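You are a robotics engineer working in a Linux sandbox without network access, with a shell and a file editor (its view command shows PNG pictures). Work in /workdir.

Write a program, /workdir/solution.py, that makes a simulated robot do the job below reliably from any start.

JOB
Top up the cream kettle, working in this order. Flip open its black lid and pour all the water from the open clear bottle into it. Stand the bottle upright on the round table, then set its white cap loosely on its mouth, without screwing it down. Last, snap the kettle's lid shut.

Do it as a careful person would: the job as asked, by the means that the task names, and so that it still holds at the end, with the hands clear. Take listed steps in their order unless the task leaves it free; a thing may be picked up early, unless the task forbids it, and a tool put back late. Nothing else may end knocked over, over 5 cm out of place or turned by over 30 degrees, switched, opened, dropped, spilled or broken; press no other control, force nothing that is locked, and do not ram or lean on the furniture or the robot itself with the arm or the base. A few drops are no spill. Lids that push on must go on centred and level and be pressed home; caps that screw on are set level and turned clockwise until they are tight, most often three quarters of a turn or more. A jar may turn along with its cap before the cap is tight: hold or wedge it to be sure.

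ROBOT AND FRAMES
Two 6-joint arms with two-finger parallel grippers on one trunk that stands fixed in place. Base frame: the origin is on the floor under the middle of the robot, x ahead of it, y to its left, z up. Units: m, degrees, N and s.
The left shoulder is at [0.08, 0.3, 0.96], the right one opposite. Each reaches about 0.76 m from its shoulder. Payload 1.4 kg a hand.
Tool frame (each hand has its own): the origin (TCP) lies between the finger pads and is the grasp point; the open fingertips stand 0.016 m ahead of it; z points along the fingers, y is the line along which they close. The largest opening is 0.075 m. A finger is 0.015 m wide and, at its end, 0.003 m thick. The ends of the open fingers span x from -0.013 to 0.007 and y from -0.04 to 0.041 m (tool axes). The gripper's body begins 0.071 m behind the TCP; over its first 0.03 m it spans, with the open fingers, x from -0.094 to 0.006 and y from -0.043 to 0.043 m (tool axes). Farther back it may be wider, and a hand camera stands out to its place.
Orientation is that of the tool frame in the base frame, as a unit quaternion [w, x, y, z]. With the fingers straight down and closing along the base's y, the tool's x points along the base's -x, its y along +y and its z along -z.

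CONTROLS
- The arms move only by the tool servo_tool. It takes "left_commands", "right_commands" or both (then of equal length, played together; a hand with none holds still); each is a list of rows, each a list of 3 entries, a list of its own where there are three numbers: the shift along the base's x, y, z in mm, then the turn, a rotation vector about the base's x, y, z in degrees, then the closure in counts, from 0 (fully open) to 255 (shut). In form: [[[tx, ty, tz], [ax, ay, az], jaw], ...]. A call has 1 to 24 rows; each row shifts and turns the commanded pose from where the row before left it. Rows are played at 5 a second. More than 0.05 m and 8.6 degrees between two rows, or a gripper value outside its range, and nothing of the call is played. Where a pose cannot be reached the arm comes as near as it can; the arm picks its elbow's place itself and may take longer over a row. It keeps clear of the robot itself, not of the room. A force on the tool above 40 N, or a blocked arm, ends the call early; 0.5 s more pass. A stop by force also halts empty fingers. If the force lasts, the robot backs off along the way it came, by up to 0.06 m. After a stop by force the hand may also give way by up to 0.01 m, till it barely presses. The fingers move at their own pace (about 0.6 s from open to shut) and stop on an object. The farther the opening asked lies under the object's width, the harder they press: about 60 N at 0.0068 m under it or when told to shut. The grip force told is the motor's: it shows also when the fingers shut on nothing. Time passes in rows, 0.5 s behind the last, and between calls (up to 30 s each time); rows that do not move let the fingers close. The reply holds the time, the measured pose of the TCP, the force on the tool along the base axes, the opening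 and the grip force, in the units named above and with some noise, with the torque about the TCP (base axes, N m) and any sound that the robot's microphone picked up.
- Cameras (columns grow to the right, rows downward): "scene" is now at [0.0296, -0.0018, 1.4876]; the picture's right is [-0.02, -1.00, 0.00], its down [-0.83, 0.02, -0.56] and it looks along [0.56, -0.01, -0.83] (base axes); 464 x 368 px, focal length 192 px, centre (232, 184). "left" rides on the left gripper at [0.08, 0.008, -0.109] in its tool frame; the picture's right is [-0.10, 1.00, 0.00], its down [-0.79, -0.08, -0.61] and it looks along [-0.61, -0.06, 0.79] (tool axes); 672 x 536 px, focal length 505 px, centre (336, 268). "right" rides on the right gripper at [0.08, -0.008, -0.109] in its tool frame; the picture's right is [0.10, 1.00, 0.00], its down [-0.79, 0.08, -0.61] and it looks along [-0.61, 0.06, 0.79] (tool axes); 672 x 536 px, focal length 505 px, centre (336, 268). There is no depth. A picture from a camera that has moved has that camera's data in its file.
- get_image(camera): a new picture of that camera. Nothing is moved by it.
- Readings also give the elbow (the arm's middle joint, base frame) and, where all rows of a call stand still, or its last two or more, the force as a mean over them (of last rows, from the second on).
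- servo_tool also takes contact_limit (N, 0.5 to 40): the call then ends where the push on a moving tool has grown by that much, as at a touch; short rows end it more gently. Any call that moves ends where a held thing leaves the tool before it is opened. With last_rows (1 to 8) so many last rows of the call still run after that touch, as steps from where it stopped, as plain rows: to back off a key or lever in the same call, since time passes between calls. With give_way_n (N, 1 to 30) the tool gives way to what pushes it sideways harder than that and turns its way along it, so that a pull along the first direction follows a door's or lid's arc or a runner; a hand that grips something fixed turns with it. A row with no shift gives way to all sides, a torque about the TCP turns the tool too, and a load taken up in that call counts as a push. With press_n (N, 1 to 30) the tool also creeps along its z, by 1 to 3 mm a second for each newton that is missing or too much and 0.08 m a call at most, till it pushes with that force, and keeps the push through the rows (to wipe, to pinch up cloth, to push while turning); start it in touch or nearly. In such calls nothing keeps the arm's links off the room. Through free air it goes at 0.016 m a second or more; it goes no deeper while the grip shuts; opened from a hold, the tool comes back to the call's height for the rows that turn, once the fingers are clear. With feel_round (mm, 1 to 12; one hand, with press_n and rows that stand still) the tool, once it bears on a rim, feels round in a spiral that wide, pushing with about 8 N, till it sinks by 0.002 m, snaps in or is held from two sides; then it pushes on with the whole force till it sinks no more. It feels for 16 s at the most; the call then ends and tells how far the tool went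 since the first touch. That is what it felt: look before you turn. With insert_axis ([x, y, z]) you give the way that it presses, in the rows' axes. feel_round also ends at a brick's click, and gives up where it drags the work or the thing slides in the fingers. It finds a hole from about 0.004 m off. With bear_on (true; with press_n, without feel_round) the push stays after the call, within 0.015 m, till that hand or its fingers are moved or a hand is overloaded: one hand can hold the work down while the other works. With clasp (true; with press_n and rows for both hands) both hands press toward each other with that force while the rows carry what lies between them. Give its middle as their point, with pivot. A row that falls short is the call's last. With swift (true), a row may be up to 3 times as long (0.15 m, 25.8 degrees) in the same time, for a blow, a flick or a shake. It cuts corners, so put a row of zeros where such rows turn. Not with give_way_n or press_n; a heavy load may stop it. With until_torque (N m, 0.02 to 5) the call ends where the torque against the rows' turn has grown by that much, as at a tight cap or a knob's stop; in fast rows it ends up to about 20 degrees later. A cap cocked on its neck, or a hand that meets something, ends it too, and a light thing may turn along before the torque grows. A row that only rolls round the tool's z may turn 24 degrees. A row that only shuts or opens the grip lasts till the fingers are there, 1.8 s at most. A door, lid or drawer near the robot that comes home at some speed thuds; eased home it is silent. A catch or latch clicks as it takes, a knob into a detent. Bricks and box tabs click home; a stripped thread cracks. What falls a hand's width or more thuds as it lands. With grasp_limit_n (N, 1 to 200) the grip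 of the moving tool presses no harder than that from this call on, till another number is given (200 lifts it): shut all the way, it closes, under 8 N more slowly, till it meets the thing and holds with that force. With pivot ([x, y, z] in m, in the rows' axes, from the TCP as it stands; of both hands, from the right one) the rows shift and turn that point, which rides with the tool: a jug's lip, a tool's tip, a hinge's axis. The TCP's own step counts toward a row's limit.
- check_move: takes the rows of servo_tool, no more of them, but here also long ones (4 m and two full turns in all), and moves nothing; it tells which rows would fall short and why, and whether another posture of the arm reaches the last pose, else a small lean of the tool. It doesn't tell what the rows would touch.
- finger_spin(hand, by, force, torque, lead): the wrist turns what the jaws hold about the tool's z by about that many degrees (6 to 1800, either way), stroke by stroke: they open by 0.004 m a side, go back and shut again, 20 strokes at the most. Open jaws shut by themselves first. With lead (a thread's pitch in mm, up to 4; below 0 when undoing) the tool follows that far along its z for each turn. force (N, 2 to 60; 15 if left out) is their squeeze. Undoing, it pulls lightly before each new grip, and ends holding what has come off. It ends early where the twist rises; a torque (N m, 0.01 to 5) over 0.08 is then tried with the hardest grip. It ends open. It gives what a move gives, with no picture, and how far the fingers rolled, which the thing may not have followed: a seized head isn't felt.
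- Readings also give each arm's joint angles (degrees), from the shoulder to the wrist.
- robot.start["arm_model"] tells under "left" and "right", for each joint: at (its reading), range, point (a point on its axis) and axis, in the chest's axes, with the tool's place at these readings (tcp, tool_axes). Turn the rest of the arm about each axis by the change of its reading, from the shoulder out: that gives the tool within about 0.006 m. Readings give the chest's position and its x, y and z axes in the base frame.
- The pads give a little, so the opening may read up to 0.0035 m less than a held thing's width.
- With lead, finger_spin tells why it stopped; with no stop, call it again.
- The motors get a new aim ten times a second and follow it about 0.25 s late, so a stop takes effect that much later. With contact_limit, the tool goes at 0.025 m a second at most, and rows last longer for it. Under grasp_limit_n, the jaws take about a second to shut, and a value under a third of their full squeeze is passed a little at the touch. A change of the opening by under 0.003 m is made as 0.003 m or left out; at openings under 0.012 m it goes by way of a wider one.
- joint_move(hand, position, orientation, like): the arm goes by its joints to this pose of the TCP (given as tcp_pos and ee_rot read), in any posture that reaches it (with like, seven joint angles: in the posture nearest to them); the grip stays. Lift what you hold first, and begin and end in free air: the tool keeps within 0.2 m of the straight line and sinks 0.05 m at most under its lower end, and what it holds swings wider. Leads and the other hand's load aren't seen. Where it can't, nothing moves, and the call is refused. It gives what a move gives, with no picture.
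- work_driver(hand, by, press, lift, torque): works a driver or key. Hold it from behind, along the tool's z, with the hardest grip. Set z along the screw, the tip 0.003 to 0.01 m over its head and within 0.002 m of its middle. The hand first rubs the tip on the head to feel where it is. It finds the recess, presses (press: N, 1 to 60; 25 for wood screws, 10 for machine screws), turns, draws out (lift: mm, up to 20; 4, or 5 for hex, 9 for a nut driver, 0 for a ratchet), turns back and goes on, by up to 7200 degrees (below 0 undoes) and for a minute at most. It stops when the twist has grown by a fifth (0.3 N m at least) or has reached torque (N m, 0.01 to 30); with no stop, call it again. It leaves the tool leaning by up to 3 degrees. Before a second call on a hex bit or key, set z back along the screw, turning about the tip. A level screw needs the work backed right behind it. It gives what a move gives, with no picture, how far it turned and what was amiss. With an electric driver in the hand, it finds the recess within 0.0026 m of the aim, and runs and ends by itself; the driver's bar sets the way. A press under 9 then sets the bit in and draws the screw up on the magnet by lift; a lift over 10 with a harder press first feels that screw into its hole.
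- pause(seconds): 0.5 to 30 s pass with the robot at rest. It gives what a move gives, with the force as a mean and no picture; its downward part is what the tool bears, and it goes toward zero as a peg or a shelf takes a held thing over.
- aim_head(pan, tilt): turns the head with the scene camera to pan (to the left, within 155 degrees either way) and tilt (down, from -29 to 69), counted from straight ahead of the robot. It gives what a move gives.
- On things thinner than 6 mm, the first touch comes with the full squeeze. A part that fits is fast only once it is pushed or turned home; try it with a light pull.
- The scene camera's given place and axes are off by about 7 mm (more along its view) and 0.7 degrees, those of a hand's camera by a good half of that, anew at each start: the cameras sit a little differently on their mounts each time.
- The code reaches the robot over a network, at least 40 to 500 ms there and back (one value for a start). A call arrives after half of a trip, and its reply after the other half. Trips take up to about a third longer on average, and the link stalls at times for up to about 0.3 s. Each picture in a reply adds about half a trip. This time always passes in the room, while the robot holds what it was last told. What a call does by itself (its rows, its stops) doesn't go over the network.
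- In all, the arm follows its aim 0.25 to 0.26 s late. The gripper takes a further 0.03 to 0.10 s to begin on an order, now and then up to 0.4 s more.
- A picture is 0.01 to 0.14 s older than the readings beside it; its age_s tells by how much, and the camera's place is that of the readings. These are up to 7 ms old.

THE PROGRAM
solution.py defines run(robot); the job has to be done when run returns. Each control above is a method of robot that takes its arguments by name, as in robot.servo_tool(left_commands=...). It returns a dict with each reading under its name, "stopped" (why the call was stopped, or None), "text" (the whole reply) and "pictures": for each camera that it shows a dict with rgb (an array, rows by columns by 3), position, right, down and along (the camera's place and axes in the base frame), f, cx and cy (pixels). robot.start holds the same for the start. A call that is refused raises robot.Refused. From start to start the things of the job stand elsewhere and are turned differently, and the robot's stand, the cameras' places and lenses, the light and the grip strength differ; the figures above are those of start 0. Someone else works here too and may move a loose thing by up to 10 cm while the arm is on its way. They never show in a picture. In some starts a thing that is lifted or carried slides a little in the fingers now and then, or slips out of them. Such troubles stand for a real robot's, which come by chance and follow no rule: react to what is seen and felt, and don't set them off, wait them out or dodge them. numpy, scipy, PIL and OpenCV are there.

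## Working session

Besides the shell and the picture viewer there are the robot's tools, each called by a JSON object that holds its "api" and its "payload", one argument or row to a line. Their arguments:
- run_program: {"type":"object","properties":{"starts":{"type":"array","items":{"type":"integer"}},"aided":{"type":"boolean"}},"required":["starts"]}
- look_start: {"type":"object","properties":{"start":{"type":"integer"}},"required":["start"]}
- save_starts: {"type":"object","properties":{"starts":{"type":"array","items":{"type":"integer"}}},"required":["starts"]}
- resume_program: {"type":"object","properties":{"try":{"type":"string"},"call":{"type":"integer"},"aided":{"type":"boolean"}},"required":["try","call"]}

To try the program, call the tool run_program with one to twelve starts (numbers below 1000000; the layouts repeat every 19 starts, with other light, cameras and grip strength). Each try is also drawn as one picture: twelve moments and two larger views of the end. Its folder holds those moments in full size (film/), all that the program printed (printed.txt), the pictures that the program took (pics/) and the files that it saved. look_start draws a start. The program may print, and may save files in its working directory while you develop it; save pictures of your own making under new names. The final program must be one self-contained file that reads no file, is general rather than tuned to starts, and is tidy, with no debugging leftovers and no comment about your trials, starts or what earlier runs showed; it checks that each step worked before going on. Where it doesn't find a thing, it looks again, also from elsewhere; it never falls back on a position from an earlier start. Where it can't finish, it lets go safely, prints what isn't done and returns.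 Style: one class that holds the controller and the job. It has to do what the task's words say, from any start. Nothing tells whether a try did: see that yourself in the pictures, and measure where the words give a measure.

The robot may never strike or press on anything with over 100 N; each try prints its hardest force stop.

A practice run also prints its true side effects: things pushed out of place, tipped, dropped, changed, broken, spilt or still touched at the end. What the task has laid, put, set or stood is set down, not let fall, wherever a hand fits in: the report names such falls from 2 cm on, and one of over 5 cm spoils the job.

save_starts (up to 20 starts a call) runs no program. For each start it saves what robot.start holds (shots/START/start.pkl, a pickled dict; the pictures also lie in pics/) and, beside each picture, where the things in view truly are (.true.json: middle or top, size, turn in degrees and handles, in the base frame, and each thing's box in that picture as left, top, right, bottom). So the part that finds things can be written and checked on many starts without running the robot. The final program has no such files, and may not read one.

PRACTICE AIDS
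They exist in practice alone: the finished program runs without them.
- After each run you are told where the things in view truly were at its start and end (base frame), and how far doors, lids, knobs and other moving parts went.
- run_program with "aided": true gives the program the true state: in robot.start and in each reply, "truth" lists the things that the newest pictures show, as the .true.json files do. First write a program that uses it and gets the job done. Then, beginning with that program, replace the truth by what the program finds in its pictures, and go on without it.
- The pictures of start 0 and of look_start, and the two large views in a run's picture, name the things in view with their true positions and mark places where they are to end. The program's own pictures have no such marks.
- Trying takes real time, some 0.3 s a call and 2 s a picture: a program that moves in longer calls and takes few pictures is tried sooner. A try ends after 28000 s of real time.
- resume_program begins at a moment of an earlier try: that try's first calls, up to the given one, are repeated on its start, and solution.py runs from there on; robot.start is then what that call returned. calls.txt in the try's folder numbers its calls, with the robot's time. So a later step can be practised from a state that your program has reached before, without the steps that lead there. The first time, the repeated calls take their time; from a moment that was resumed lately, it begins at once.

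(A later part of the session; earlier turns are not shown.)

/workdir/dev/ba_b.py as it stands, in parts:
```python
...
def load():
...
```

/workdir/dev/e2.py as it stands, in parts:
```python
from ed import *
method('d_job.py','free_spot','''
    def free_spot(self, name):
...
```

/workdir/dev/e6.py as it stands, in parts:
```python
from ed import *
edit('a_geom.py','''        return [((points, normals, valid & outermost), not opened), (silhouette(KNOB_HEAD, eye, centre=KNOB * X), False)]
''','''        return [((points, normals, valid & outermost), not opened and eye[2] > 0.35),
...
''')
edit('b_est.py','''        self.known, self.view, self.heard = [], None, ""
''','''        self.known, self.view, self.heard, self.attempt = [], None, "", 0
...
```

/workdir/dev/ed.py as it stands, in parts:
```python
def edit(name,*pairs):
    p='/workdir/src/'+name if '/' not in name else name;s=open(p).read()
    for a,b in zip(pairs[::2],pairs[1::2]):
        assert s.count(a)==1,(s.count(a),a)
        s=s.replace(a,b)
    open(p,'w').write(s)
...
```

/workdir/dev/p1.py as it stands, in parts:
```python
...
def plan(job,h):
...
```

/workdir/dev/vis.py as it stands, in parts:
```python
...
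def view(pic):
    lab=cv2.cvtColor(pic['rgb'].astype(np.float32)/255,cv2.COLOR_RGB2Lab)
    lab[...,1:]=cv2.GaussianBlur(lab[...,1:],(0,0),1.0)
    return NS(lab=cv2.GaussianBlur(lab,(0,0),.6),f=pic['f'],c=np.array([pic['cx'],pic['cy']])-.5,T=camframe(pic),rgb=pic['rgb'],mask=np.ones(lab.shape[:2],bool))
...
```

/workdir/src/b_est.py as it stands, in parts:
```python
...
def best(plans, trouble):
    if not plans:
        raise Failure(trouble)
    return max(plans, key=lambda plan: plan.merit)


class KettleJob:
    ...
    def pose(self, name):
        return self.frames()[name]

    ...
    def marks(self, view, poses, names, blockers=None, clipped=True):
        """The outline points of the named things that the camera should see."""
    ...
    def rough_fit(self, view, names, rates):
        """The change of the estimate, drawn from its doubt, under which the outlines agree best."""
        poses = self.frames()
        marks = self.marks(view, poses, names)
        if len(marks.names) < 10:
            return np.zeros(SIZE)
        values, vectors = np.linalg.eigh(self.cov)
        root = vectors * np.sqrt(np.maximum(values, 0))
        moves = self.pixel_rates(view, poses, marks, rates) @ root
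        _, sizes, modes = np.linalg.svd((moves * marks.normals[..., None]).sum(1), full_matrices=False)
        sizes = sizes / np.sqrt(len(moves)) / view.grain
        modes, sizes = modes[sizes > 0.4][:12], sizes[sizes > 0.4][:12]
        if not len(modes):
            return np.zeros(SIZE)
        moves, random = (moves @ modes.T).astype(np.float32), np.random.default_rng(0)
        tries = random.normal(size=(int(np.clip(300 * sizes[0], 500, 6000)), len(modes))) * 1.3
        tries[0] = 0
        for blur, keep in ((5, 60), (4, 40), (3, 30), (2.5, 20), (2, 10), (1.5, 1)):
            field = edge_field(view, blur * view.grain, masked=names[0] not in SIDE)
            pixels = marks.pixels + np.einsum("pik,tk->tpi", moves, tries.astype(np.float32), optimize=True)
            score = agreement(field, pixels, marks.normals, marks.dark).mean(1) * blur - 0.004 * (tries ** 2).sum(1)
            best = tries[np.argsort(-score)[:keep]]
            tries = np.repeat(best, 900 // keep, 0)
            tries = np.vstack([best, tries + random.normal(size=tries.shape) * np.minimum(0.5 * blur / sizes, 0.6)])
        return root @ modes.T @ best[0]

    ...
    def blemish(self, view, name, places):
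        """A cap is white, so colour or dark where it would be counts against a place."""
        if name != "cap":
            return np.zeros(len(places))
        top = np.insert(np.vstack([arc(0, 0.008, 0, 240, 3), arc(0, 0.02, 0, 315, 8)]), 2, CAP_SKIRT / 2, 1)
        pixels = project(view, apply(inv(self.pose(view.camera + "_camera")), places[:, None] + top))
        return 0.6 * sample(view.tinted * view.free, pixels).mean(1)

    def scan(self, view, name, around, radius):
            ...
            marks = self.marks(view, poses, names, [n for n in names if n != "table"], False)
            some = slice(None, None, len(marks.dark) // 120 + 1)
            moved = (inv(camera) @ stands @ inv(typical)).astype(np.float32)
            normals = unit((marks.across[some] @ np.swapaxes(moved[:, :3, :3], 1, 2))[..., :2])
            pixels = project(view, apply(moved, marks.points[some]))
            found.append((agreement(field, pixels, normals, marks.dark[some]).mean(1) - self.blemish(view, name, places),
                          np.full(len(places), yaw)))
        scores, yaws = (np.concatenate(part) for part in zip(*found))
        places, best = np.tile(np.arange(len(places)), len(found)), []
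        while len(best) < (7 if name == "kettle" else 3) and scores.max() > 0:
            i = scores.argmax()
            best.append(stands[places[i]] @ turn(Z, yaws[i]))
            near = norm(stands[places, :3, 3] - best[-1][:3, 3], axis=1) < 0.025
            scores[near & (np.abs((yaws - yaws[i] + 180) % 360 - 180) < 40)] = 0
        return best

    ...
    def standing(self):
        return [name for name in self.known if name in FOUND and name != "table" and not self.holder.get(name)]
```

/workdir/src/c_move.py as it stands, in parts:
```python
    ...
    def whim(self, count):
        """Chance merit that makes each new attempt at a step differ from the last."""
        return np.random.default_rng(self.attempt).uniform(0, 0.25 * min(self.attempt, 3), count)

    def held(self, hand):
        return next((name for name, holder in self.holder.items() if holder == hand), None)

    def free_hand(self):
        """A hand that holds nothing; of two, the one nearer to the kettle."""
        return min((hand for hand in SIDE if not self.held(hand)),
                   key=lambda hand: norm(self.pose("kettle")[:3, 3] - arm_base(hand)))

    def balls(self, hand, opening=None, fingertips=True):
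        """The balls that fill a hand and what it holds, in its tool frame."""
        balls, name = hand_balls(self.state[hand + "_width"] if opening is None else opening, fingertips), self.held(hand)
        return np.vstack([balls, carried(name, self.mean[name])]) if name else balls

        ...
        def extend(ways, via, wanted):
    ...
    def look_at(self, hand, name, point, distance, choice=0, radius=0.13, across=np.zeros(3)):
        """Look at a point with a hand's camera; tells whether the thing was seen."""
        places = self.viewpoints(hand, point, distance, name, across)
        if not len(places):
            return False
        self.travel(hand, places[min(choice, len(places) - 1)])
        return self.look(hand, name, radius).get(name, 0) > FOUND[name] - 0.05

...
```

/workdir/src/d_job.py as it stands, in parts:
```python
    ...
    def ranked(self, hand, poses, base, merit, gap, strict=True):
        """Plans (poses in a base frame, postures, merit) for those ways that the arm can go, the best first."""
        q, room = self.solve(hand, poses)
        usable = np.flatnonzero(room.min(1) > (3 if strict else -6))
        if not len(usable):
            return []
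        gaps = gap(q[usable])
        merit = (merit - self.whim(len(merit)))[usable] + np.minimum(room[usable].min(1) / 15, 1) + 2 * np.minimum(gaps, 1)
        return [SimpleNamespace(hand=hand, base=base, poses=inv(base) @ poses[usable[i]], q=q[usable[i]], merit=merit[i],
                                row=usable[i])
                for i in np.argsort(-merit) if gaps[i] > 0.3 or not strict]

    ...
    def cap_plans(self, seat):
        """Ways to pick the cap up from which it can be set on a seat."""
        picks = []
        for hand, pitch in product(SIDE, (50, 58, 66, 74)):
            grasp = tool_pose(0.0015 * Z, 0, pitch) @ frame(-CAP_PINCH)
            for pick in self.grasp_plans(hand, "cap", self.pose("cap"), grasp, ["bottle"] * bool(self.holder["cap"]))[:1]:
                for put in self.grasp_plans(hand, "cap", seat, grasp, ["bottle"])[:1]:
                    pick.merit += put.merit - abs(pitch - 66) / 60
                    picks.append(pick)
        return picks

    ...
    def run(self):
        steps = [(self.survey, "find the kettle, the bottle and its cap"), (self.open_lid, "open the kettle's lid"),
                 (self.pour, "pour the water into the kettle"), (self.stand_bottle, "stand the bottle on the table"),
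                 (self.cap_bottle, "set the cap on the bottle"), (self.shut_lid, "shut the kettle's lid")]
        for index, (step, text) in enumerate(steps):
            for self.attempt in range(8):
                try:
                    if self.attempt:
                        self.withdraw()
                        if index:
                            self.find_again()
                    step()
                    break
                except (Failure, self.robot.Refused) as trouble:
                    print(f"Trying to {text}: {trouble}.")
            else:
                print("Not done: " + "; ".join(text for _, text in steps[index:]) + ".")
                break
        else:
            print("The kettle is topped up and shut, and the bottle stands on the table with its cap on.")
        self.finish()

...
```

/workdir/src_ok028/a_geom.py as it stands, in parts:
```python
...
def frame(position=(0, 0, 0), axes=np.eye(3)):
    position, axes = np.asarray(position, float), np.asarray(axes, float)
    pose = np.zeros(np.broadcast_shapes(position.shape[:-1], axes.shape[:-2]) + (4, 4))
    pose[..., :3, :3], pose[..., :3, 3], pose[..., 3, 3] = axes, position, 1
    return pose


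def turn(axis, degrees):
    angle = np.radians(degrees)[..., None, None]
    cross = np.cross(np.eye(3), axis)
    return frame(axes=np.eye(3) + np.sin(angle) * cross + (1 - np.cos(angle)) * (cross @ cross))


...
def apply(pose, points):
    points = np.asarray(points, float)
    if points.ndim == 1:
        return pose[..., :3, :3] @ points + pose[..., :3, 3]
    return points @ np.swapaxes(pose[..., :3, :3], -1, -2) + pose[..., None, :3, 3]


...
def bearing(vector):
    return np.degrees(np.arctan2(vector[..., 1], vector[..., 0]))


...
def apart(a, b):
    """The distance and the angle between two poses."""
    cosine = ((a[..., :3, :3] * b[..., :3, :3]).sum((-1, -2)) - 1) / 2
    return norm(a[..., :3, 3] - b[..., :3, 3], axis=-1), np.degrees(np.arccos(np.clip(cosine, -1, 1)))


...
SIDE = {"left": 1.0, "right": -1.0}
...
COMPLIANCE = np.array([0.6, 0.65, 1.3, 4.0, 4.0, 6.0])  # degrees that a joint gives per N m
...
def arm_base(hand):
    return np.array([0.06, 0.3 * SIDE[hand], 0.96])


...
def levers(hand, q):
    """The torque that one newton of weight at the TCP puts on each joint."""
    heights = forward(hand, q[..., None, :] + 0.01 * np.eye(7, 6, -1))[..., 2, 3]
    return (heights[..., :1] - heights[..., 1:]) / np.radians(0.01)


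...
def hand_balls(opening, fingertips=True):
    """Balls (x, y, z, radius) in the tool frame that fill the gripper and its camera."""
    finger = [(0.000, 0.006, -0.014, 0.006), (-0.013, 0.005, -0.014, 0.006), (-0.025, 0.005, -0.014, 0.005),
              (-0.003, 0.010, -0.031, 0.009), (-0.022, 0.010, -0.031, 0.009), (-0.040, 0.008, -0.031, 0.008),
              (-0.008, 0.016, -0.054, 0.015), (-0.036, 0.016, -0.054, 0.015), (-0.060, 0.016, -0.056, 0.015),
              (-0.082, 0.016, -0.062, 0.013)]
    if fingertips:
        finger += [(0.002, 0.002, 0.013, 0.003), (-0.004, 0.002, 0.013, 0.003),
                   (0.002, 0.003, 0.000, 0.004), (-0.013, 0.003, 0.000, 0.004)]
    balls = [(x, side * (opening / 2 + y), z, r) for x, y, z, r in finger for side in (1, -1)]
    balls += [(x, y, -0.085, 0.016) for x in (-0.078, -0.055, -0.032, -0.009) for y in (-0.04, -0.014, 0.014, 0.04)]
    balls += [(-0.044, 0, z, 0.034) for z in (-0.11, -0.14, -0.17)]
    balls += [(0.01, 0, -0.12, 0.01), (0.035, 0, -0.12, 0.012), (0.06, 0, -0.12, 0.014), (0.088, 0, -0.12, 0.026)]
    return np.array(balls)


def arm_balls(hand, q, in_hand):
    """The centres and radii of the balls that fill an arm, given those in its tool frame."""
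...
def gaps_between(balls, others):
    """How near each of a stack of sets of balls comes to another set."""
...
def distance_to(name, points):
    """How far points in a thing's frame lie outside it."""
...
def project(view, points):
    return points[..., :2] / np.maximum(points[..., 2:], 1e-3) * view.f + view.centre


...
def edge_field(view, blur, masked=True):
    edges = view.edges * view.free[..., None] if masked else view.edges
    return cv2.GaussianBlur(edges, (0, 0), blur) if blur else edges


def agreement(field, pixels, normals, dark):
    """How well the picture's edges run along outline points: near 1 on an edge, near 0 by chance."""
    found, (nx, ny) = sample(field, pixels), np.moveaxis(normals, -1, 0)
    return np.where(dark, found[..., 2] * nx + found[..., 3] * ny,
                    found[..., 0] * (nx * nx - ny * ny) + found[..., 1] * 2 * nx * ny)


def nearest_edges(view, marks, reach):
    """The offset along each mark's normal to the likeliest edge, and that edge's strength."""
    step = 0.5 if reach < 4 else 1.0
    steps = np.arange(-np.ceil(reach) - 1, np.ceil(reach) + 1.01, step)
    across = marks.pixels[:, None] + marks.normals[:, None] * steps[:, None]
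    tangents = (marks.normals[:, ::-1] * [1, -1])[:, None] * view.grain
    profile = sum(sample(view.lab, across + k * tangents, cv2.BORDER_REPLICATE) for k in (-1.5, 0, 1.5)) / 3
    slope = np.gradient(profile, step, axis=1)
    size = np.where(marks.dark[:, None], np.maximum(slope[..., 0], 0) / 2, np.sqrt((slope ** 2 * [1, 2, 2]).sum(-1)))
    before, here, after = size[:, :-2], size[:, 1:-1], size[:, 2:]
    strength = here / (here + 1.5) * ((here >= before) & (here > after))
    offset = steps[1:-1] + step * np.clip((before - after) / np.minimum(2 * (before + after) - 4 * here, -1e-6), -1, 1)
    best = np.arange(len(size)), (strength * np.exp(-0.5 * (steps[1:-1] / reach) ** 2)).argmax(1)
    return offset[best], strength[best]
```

```bash
cd /workdir; ls runs | tail -15; ls runs/028_start30 | grep -v '^snap\|^ov_' | head -30; cat dev/hooks.py dev/all.py; grep -c click runs/028_*/trace.txt; cat runs/028_start30/printed.txt | tail -60
```

```text
024_start8
024_start9
025_start1
026_start8
027_start2
028_start20
028_start21
028_start27
028_start30
028_start31
028_start32
028_start34
028_start35
028_start36
028_start37
calls.txt
film
film.png
pics
printed.txt
solution.py
state_bring_to_kettle51.pkl
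state_cap_bottle176.pkl
state_open_lid30.pkl
state_pick_bottle44.pkl
state_pick_cap114.pkl
state_pour81.pkl
state_shut_lid186.pkl
state_stand_bottle102.pkl
state_survey15.pkl
state_withdraw141.pkl
state_withdraw190.pkl
state_withdraw193.pkl
trace.txt


# ======== dev hooks
import pickle, time, os
np.set_printoptions(precision=3, suppress=True, linewidth=160)
def truth_of(tr):
    T={t['name']:t for t in tr};o={}
    if 'second bistro table top' in T: o['table']=frame(T['second bistro table top']['top'])
    if 'kettle lid' in T and 'kettle' in T:
        l=T['kettle lid'];o['kettle']=frame(l['pivot'][:2]+[.72])@turn(Z,T['kettle']['yaw'])@frame(-HINGE*X)
    for k,n in (('bottle','berry squeeze bottle'),('cap','berry squeeze bottle cap')):
        if n in T:o[k]=frame(T[n]['centre'][:2]+[T[n]['foot_top_z'][0]])
    return o
class Spy:
    def __init__(s,robot): s.robot=robot;s.start=robot.start;s.Refused=robot.Refused;s.n=0;s.truth={};s.pic=None;s.take(robot.start);s.log=open('trace.txt','w')
    def take(s,r):
        for t in r.get('truth') or []: s.truth[t['name']]=t
    def __getattr__(s,k):
        def f(**kw):
            r=getattr(s.robot,k)(**kw);s.n+=1;s.take(r)
            if k=='get_image': s.pic=r['pictures'][kw['camera']];s.say(f"#{s.n} pic {kw['camera']}")
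            else:
                h='left' if 'left_commands' in kw or kw.get('hand')=='left' else 'right';rows=kw.get(h+'_commands',[])
                extra=[l for l in r['text'].split('\n') if not any(w in l for w in ('_tcp_pos','_ee_rot','_ft_','_width','_grip_force','_joint','_elbow','chest','head pan','clock','joints allow','truth','mean force'))]
                s.say(f"#{s.n} t{r['clock']:.1f} {k} {h} n{len(rows)} p{np.array(r[h+'_tcp_pos'])} F{np.array(r[h+'_ft_force'])} T{np.array(r[h+'_ft_torque'])} w{r[h+'_width']} g{r[h+'_grip_force']} {r['stopped'] or ''} {r.get('heard','')} {' / '.join(extra)[:300]}")
            return r
        return f
    def say(s,*a): print(*a,file=s.log,flush=True)
class Dev(KettleJob):
    def __init__(s,robot,resume=None):
        if resume: s.robot=Spy(robot);s.restore('/workdir/runs/'+resume+'.pkl')
        else: super().__init__(Spy(robot))
    def say(s,*a): s.robot.say(*a)
    def dump(s): return pickle.loads(pickle.dumps({k:v for k,v in s.__dict__.items() if k not in('robot','snaps')}))
    def mark(s,tag):
        d=s.dump();d['n']=s.robot.n;d['truth']=s.robot.truth;pickle.dump(d,open(f'state_{tag}.pkl','wb'));s.say('==',tag,'after call',s.robot.n)
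    def restore(s,path):
        d=pickle.load(open(path,'rb'));s.robot.n=d.pop('n');s.robot.truth.update(d.pop('truth',{}));s.attempt=0;s.load={h:0. for h in SIDE};s.trim={h:np.zeros(6) for h in SIDE};s.__dict__.update(d)
    def picture(s,camera):
        v=super().picture(camera);s.view=None;s.snap=None
        pickle.dump((s.dump(),camera,s.robot.pic,list(s.robot.truth.values())),open(f'snap_{s.robot.n:03d}.pkl','wb'))
        s.robot.view=v;return v
    def draw(s):
        v=s.robot.view;m=s.marks(v,s.frames(),s.known);k=2 if v.camera=='scene' else 1
        im=cv2.resize(np.array(s.robot.pic['rgb'],np.uint8),None,fx=k,fy=k,interpolation=cv2.INTER_CUBIC)
        for u,d in zip(m.pixels,m.dark): cv2.circle(im,tuple(int(round((x+.5)*k-.5)) for x in u),1,(255,0,0) if d else (0,0,255),-1)
        cv2.imwrite(f'ov_{s.robot.n:03d}_{v.camera}.jpg',im[...,::-1])
    def look(s,camera,*a,**k):
        b=s.frames();r=super().look(camera,*a,**k);P=s.frames();tr=truth_of(s.robot.truth.values())
        s.say('   look',camera,a,' '.join(f'{n}:{x:.2f}' for n,x in r.items()),'| jump',*[f'{n} {apart(b[n],P[n])[0]*1000:.1f}/{apart(b[n],P[n])[1]:.1f}' for n in [camera]*(camera in SIDE)+s.known if apart(b[n],P[n])[0]>.001],'| err',*[f'{n}{((P[n][:3,3]-tr[n][:3,3])*1000).round()}' for n in s.known if n in tr and n!='table'],f'lid {s.lid_angle():.1f}',s.robot.truth.get('kettle lid',{}).get('now',''))
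        s.draw();return r
    def off(s,hand,goal,tag=''):
        s.say('   off',tag,untwist(inv(goal)@s.pose(hand))*[1000,1000,1000,57.3,57.3,57.3],'base',(s.pose(hand)[:3,3]-goal[:3,3])*1000)
    def plan_opening(s):
        t=time.time();r=super().plan_opening();s.say('   plan',[(p.hand,round(p.merit,2),p.q[1].round(),p.q[-2].round()) for p in r if p],'%.1fs'%(time.time()-t));return r
    def settle(s,hand,goal,*a,**k):
        s.off(hand,goal,'before');super().settle(hand,goal,*a,**k);s.off(hand,goal,'after')
    def fix(s):
        tr=truth_of(s.robot.truth.values())
        for n in ('bottle','cap'):
            if n in tr and norm(s.mean[n][:3,3]-tr[n][:3,3])>.03: s.say('FIX',n);s.stand(n,tr[n],10)
def traced(name,mark=False):
    def f(s,*a,**k):
        t=time.time();s.say('>>',name,*[x for x in a if isinstance(x,str)])
        try: r=getattr(KettleJob,name)(s,*a,**k)
        except Exception as e: s.say('!!',name,repr(e));raise
        s.say('<<',name,r if isinstance(r,(bool,np.bool_,float)) else '','%.1fs'%(time.time()-t))
        if mark: s.mark(name+str(s.robot.n))
        return r
    setattr(Dev,name,f)
for _n in 'survey open_lid pick_bottle bring_to_kettle pour stand_bottle pick_cap cap_bottle shut_lid withdraw'.split(): traced(_n,True)
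for _n in 'find lid_is_open weigh set_down'.split(): traced(_n)
def _pp(s,hand,grasp):
    t=time.time();r=KettleJob.pour_plan(s,hand,grasp);s.say('   pour_plan',hand,grasp[2,3].round(3),r and round(r.merit,2),'%.1fs'%(time.time()-t));return r
Dev.pour_plan=_pp
def _seat(s):
    r=KettleJob.cap_is_seated(s);m=inv(s.seat())@s.pose('cap');s.say('   seat',m[:3,3]*1000,lean(m),r);return r
Dev.cap_is_seated=_seat
def _wb(s):
    a=s.mean['bottle'];KettleJob.watch_bottle(s);g=inv(s.mean['bottle']);s.say('   hold change',untwist(inv(a)@s.mean['bottle'])*[1000,1000,1000,57.3,57.3,57.3],'grasp',g[:3,3],'tilt',lean(s.pose('bottle')),s.robot.truth.get('berry squeeze bottle',{}).get('tilt'))
Dev.watch_bottle=_wb
def _nd(s,hand,shift,*a):
    KettleJob.nudge(s,hand,shift,*a);n=s.held(hand)
    if n=='cap': m=inv(s.seat())@s.pose('cap');s.say('   cap at',m[:3,3]*1000,'%.1f'%lean(m))
    elif n: m=s.pose(n);s.say('   z %.1f lean %.1f'%(1000*(m[2,3]-.72),lean(m)))
Dev.nudge=_nd
def _play(s,hand,commands,**k):
    try: KettleJob.play(s,hand,commands,**k)
    finally:
        c=commands[-1];d,a=apart(c,s.read[hand]);q=inverse(hand,c)[0]
        if d>.012 or s.state['stopped']: s.say('      lag %.1f mm %.1f deg'%(d*1000,a),(s.read[hand][:3,3]-c[:3,3])*1000,'q',q.round(),'dq',(s.joints(hand)-q).round(1))
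Dev.play=_play

def run(robot):
    Dev(robot).run()
runs/028_start20/trace.txt:1
runs/028_start21/trace.txt:1
runs/028_start27/trace.txt:1
runs/028_start30/trace.txt:1
runs/028_start31/trace.txt:1
runs/028_start32/trace.txt:1
runs/028_start34/trace.txt:1
runs/028_start35/trace.txt:1
runs/028_start36/trace.txt:1
runs/028_start37/trace.txt:1
Trying to set the cap on the bottle: the cap does not go on.
The kettle is topped up and shut, and the bottle stands on the table with its cap on.
```

```bash
cd /workdir/dev; cat > e3.py <<'EOF'
from ed import *
edit('a_geom.py',
'''    best = np.arange(len(size)), (strength * np.exp(-0.5 * (steps[1:-1] / reach) ** 2)).argmax(1)
    return offset[best], strength[best]''',
'''    likeliest = np.arange(len(size)), (strength * np.exp(-0.5 * (steps[1:-1] / reach) ** 2)).argmax(1)
    return offset[likeliest], strength[likeliest]''')
edit('b_est.py',
'''            best = tries[np.argsort(-score)[:keep]]
            tries = np.repeat(best, 900 // keep, 0)
            tries = np.vstack([best, tries''','''            fittest = tries[np.argsort(-score)[:keep]]
            tries = np.repeat(fittest, 900 // keep, 0)
            tries = np.vstack([fittest, tries''',
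'modes.T @ best[0]','modes.T @ fittest[0]',
'''        places, best = np.tile(np.arange(len(places)), len(found)), []
        while len(best) < (7 if name == "kettle" else 3) and scores.max() > 0:
            i = scores.argmax()
            best.append(stands[places[i]] @ turn(Z, yaws[i]))
            near = norm(stands[places, :3, 3] - best[-1][:3, 3], axis=1) < 0.025
            scores[near & (np.abs((yaws - yaws[i] + 180) % 360 - 180) < 40)] = 0
        return best''','''        stands, peaks = np.tile(stands, (len(found), 1, 1)), []
        while len(peaks) < (7 if name == "kettle" else 3) and scores.max() > 0:
            i = scores.argmax()
            peaks.append(stands[i] @ turn(Z, yaws[i]))
            near = norm(stands[:, :3, 3] - stands[i, :3, 3], axis=1) < 0.025
            scores[near & (np.abs((yaws - yaws[i] + 180) % 360 - 180) < 40)] = 0
        return peaks''')
edit('d_job.py','''                except (Failure, self.robot.Refused) as trouble:
                    print(f"Trying''','''                except (Failure, ValueError, self.robot.Refused) as trouble:
                    print(f"Trying''','''        except (Failure, self.robot.Refused) as trouble:
            print(f"The hands''','''        except (Failure, ValueError, self.robot.Refused) as trouble:
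            print(f"The hands''')
EOF
python3 e3.py; python3 build.py; cd ..; python3 - <<'EOF'
import ast,re
s=open('solution.py').read();t=ast.parse(s)
names=[n.name for n in ast.walk(t) if isinstance(n,(ast.FunctionDef,ast.ClassDef))]
for n in t.body:
    if isinstance(n,ast.Assign):
        names+=[x.id for tg in n.targets for x in ast.walk(tg) if isinstance(x,ast.Name)]
for n in sorted(set(names)):
    if len(re.findall(r'\b'+n+r'\b',s))<2: print('unused',n)
L=s.split('\n');print(len(L),max(map(len,L)),sum(len(l)>120 for l in L),sum(len(l)>125 for l in L))
EOF
python3 -m pyflakes solution.py; python3 -m pylint --version
```

```text
unused __init__
1600 131 23 3
python3.13: No module named pyflakes
python3.13: No module named pylint
```

```bash
cd /workdir; awk 'length>120{print FILENAME":"FNR": "$0}' src/*.py
```

```text
src/a_geom.py:370:     tinted = np.clip(np.maximum(norm(lab[..., 1:] - white[1:], axis=-1) / 4 - 1, 3.5 - 7 * lab[..., 0] / white[0]), 0, 1)
src/b_est.py:250:             agree = agreement(edge_field(view, 0.7 * view.grain, False), marks.pixels[None], marks.normals, marks.dark)[0]
src/b_est.py:277:             places = places[((axes[..., 2] > 0.08) & (np.abs(project(view, axes) / view.centre - 1) < 1).all(-1)).any(1)]
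src/b_est.py:298:             found.append((agreement(field, pixels, normals, marks.dark[some]).mean(1) - self.blemish(view, name, places),
src/b_est.py:373:             options.append((fitted.support - 5 * (slide > 0) - 99 * (slide > 0 and fitted.scores["bottle"] < 0.55), slide))
src/c_move.py:24:         balls, name = hand_balls(self.state[hand + "_width"] if opening is None else opening, fingertips), self.held(hand)
src/c_move.py:33:         gaps += [distance_to(name, apply(inv(poses[name]), centres)) for name in self.known + ["knob"] * ("lid" in self.known)
src/c_move.py:66:         return np.degrees(self.mean[hand + "_joints"]) + self.trim[hand] + self.load[hand] * COMPLIANCE * levers(hand, q)
src/c_move.py:189:                     nearest = sorted(tree.values(), key=lambda way: norm(way[-1] - via))[:2] if branching else [tree[-1]]
src/c_move.py:213:         cost = (np.abs(q - self.posture(hand)).max(1) / 200 + np.abs(pitch - 67) / 60 + 2 * (away - 1) + 2 * np.abs(sight @ across)
src/d_job.py:30:                 hand = min((hand for hand in SIDE if not self.held(hand)), key=lambda hand: norm(point - arm_base(hand)))
src/d_job.py:54:         merit = (merit - self.whim(len(merit)))[usable] + np.minimum(room[usable].min(1) / 15, 1) + 2 * np.minimum(gaps, 1)
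src/d_job.py:55:         return [SimpleNamespace(hand=hand, base=base, poses=inv(base) @ poses[usable[i]], q=q[usable[i]], merit=merit[i],
src/d_job.py:103:                 gaps = np.minimum(*[gaps_between(balls, arm_balls(hand, q, hand_balls(0.05))).min(1) for q in plan.q[-2:]])
src/d_job.py:104:                 options += [SimpleNamespace(merit=plan.merit + push.merit + 2 * min(gap / 0.03, 1) - 5, pull=plan, push=push)
src/d_job.py:113:             if attempt % 2 or not self.look_at(hand, "kettle", apply(self.pose("kettle"), 0.17 * Z), 0.33, 12 * attempt):
src/d_job.py:270:         gaps = np.array([distance_to(other, apply(inv(self.pose(other)), spots + 0.01 * Z)) for other in self.standing()])
src/d_job.py:310:                        @ frame((-MOUTH_RADIUS, 0, -BOTTLE_HEIGHT)) @ turn(Z, spin + roll * share - bearing(grasp[:3, 2])))
src/d_job.py:311:             cost = (swing / 130) ** 2 + (roll / 130) ** 2 + (aside / 0.035) ** 2 + (rise / 0.07) ** 2 + ((126 - last) / 22) ** 2
src/d_job.py:319:             tries = np.vstack([fittest, np.clip(tries + random.normal(size=tries.shape) * spread * (high - low), low, high)])
src/d_job.py:350:             if self.look_at(watcher, "bottle", apply(self.pose("bottle"), 0.08 * Z), 0.3 + 0.06 * attempt, 12 * attempt):
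src/d_job.py:372:             if all(np.less(apart(a, b), (0.012, 6)).all() for a, b in ((plan.base, kettle), (hold, self.mean["bottle"]))):
src/d_job.py:420:             for pick in self.grasp_plans(hand, "cap", self.pose("cap"), grasp, ["bottle"] * bool(self.holder["cap"]))[:1]:
```

```bash
cd /workdir; grep -n 'fingertips\|self.balls(' src/*.py | grep -v 'self.balls(hand)\|self.balls(other)'; grep -n '\*\*options\|options)' src/c_move.py; grep -n 'contact_limit\|grasp_limit' src/*.py; grep -n 'self.view\|masked\|clipped' src/*.py
```

```text
src/a_geom.py:149:def hand_balls(opening, fingertips=True):
src/a_geom.py:155:    if fingertips:
src/c_move.py:22:    def balls(self, hand, opening=None, fingertips=True):
src/c_move.py:24:        balls, name = hand_balls(self.state[hand + "_width"] if opening is None else opening, fingertips), self.held(hand)
src/d_job.py:76:        """Ways to keep the shut fingertips at points that ride with the lid; the first poses touch nothing."""
38:    def play(self, hand, commands, **options):
46:            self.note(self.robot.servo_tool(**{hand + "_commands": rows}, **options))
87:    def follow(self, hand, path, step=0.035, degrees=7.0, **options):
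96:        self.play(hand, forward(hand, np.array([np.interp(marks, effort, joint) for joint in path.T]).T), **options)
98:    def sweep(self, hand, poses, step=0.01, degrees=4.0, **options):
104:        self.follow(hand, path, step, degrees, **options)
src/c_move.py:132:        self.play(hand, [self.command[hand]] * 2, grasp_limit_n=force)
src/a_geom.py:387:def edge_field(view, blur, masked=True):
src/a_geom.py:388:    edges = view.edges * view.free[..., None] if masked else view.edges
src/b_est.py:38:        self.known, self.view, self.heard, self.attempt = [], None, "", 0
src/b_est.py:158:    def marks(self, view, poses, names, blockers=None, clipped=True):
src/b_est.py:169:                if clipped:
src/b_est.py:219:            field = edge_field(view, blur * view.grain, masked=names[0] not in SIDE)
src/b_est.py:378:        view = self.view = self.picture(camera)
src/c_move.py:229:        places = self.viewpoints(hand, point, distance, name, across)
src/d_job.py:117:            fitted = self.fit(self.view, ["lid"])
```

```bash
cd /workdir/dev; cat > e4.py <<'EOF'
from ed import *
edit('a_geom.py',
'def hand_balls(opening, fingertips=True):','def hand_balls(opening):',
'''              (-0.082, 0.016, -0.062, 0.013)]
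    if fingertips:
        finger += [(0.002, 0.002, 0.013, 0.003), (-0.004, 0.002, 0.013, 0.003),
                   (0.002, 0.003, 0.000, 0.004), (-0.013, 0.003, 0.000, 0.004)]
''','''              (-0.082, 0.016, -0.062, 0.013), (0.002, 0.002, 0.013, 0.003), (-0.004, 0.002, 0.013, 0.003),
              (0.002, 0.003, 0.000, 0.004), (-0.013, 0.003, 0.000, 0.004)]
''',
'''    tinted = np.clip(np.maximum(norm(lab[..., 1:] - white[1:], axis=-1) / 4 - 1, 3.5 - 7 * lab[..., 0] / white[0]), 0, 1)
''','''    colour, darkness = norm(lab[..., 1:] - white[1:], axis=-1) / 4 - 1, 3.5 - 7 * lab[..., 0] / white[0]
    tinted = np.clip(np.maximum(colour, darkness), 0, 1)
''')
edit('b_est.py',
'''            agree = agreement(edge_field(view, 0.7 * view.grain, False), marks.pixels[None], marks.normals, marks.dark)[0]
''','''            field = edge_field(view, 0.7 * view.grain, masked=False)
            agree = agreement(field, marks.pixels[None], marks.normals, marks.dark)[0]
''',
'''            places = places[((axes[..., 2] > 0.08) & (np.abs(project(view, axes) / view.centre - 1) < 1).all(-1)).any(1)]
''','''            in_view = (axes[..., 2] > 0.08) & (np.abs(project(view, axes) / view.centre - 1) < 1).all(-1)
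            places = places[in_view.any(1)]
''',
'''            found.append((agreement(field, pixels, normals, marks.dark[some]).mean(1) - self.blemish(view, name, places),
                          np.full(len(places), yaw)))
''','''            agree = agreement(field, pixels, normals, marks.dark[some]).mean(1)
            found.append((agree - self.blemish(view, name, places), np.full(len(places), yaw)))
''',
'''            options.append((fitted.support - 5 * (slide > 0) - 99 * (slide > 0 and fitted.scores["bottle"] < 0.55), slide))
''','''            if slide == 0 or fitted.scores["bottle"] >= 0.55:
                options.append((fitted.support - 5 * (slide > 0), slide))
''')
edit('c_move.py',
'''    def balls(self, hand, opening=None, fingertips=True):''','''    def balls(self, hand):''',
'''hand_balls(self.state[hand + "_width"] if opening is None else opening, fingertips), self.held(hand)''','''hand_balls(self.state[hand + "_width"]), self.held(hand)''',
'''        gaps += [distance_to(name, apply(inv(poses[name]), centres)) for name in self.known + ["knob"] * ("lid" in self.known)
''','''        gaps += [distance_to(name, apply(inv(poses[name]), centres))
                 for name in self.known + ["knob"] * ("lid" in self.known)
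''',
'''        return np.degrees(self.mean[hand + "_joints"]) + self.trim[hand] + self.load[hand] * COMPLIANCE * levers(hand, q)
''','''        sag = self.load[hand] * COMPLIANCE * levers(hand, q)
        return np.degrees(self.mean[hand + "_joints"]) + self.trim[hand] + sag
''',
'''                    nearest = sorted(tree.values(), key=lambda way: norm(way[-1] - via))[:2] if branching else [tree[-1]]
                    tree.update((i, way) for way in extend(nearest, via, wanted))
''','''                    ways = sorted(tree.values(), key=lambda way: norm(way[-1] - via))[:2] if branching else [tree[-1]]
                    tree.update((i, way) for way in extend(ways, via, wanted))
''',
'''np.abs(pitch - 67) / 60 + 2 * (away - 1) + 2 * np.abs(sight @ across)
                + 30''','''np.abs(pitch - 67) / 60 + 2 * (away - 1)
                + 2 * np.abs(sight @ across) + 30''',
'def follow(self, hand, path, step=0.035, degrees=7.0, **options):','def follow(self, hand, path, step=0.035, degrees=7.0):',
'for joint in path.T]).T), **options)','for joint in path.T]).T))',
'def sweep(self, hand, poses, step=0.01, degrees=4.0, **options):','def sweep(self, hand, poses, step=0.01, degrees=4.0):',
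'self.follow(hand, path, step, degrees, **options)','self.follow(hand, path, step, degrees)',
'''    def free_hand(self):
        """A hand that holds nothing; of two, the one nearer to the kettle."""
        return min((hand for hand in SIDE if not self.held(hand)),
                   key=lambda hand: norm(self.pose("kettle")[:3, 3] - arm_base(hand)))
''','''    def free_hand(self, point=None):
        """A hand that holds nothing; of two, the one nearer to the point, or else to the kettle."""
        point = self.pose("kettle")[:3, 3] if point is None else point
        return min((hand for hand in SIDE if not self.held(hand)), key=lambda hand: norm(point - arm_base(hand)))
''')
edit('d_job.py',
'''hand = min((hand for hand in SIDE if not self.held(hand)), key=lambda hand: norm(point - arm_base(hand)))''','hand = self.free_hand(point)',
'''        gaps = gap(q[usable])
        merit = (merit - self.whim(len(merit)))[usable] + np.minimum(room[usable].min(1) / 15, 1) + 2 * np.minimum(gaps, 1)
        return [SimpleNamespace(hand=hand, base=base, poses=inv(base) @ poses[usable[i]], q=q[usable[i]], merit=merit[i],
                                row=usable[i])
''','''        poses, q, room, gaps = inv(base) @ poses[usable], q[usable], room[usable].min(1), gap(q[usable])
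        merit = (merit - self.whim(len(merit)))[usable] + np.minimum(room / 15, 1) + 2 * np.minimum(gaps, 1)
        return [SimpleNamespace(hand=hand, base=base, poses=poses[i], q=q[i], merit=merit[i], row=usable[i])
''',
'''                gaps = np.minimum(*[gaps_between(balls, arm_balls(hand, q, hand_balls(0.05))).min(1) for q in plan.q[-2:]])
                options += [SimpleNamespace(merit=plan.merit + push.merit + 2 * min(gap / 0.03, 1) - 5, pull=plan, push=push)
                            for push, gap in zip(pushes, gaps) if gap > 0.012]
''','''                gaps = np.min([gaps_between(balls, arm_balls(hand, q, hand_balls(0.05))) for q in plan.q[-2:]], (0, 2))
                options += [SimpleNamespace(merit=plan.merit + push.merit + 2 * min(gap / 0.03, 1) - 5,
                                            pull=plan, push=push) for push, gap in zip(pushes, gaps) if gap > 0.012]
''',
'''            if attempt % 2 or not self.look_at(hand, "kettle", apply(self.pose("kettle"), 0.17 * Z), 0.33, 12 * attempt):
''','''            point = apply(self.pose("kettle"), 0.17 * Z)
            if attempt % 2 or not self.look_at(hand, "kettle", point, 0.33, 12 * attempt):
''',
'''        gaps = np.array([distance_to(other, apply(inv(self.pose(other)), spots + 0.01 * Z)) for other in self.standing()])
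''','''        gaps = np.array([distance_to(other, apply(inv(self.pose(other)), spots + 0.01 * Z))
                         for other in self.standing()])
''',
'''                       @ frame((-MOUTH_RADIUS, 0, -BOTTLE_HEIGHT)) @ turn(Z, spin + roll * share - bearing(grasp[:3, 2])))
            cost = (swing / 130) ** 2 + (roll / 130) ** 2 + (aside / 0.035) ** 2 + (rise / 0.07) ** 2 + ((126 - last) / 22) ** 2
''','''                       @ frame((-MOUTH_RADIUS, 0, -BOTTLE_HEIGHT))
                       @ turn(Z, spin + roll * share - bearing(grasp[:3, 2])))
            cost = np.square([swing / 130, roll / 130, aside / 0.035, rise / 0.07, (126 - last) / 22]).sum(0)
''',
'''            tries = np.vstack([fittest, np.clip(tries + random.normal(size=tries.shape) * spread * (high - low), low, high)])
''','''            tries += random.normal(size=tries.shape) * spread * (high - low)
            tries = np.vstack([fittest, np.clip(tries, low, high)])
''',
'''            if self.look_at(watcher, "bottle", apply(self.pose("bottle"), 0.08 * Z), 0.3 + 0.06 * attempt, 12 * attempt):
''','''            point = apply(self.pose("bottle"), 0.08 * Z)
            if self.look_at(watcher, "bottle", point, 0.3 + 0.06 * attempt, 12 * attempt):
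''',
'''            if all(np.less(apart(a, b), (0.012, 6)).all() for a, b in ((plan.base, kettle), (hold, self.mean["bottle"]))):
''','''            if np.less([apart(plan.base, kettle), apart(hold, self.mean["bottle"])], (0.012, 6)).all():
''',
'''        picks = []
        for hand, pitch''','''        picks, ignore = [], ["bottle"] if self.holder["cap"] else []
        for hand, pitch''',
'''grasp, ["bottle"] * bool(self.holder["cap"]))[:1]:''','grasp, ignore)[:1]:')
EOF
python3 e4.py; python3 build.py; awk 'length>120{print FILENAME":"FNR": "$0}' ../src/*.py; python3 fake.py 'range(0,19,3)'
```

```text
ok   0  19s room 10 [0.53 0.16] [ 0.57 -0.02] [ 0.42 -0.09] -14 {}
ok   3  5s room 13 [0.68 0.08] [ 0.71 -0.07] [ 0.57 -0.12] 101 {}
ok   6  11s room 6 [0.49 0.01] [ 0.6  -0.18] [ 0.37 -0.25] 27 {}
ok   9  13s room 18 [0.48 0.11] [ 0.58 -0.08] [ 0.38 -0.12] 50 {}
ok   12  10s room 11 [0.6  0.18] [ 0.73 -0.19] [ 0.53 -0.12] -34 {}
ok   15  8s room 10 [0.64 0.08] [0.49 0.01] [ 0.49 -0.12] -79 {}
ok   18  12s room 11 [0.53 0.14] [ 0.58 -0.02] [ 0.42 -0.05] 102 {}
```

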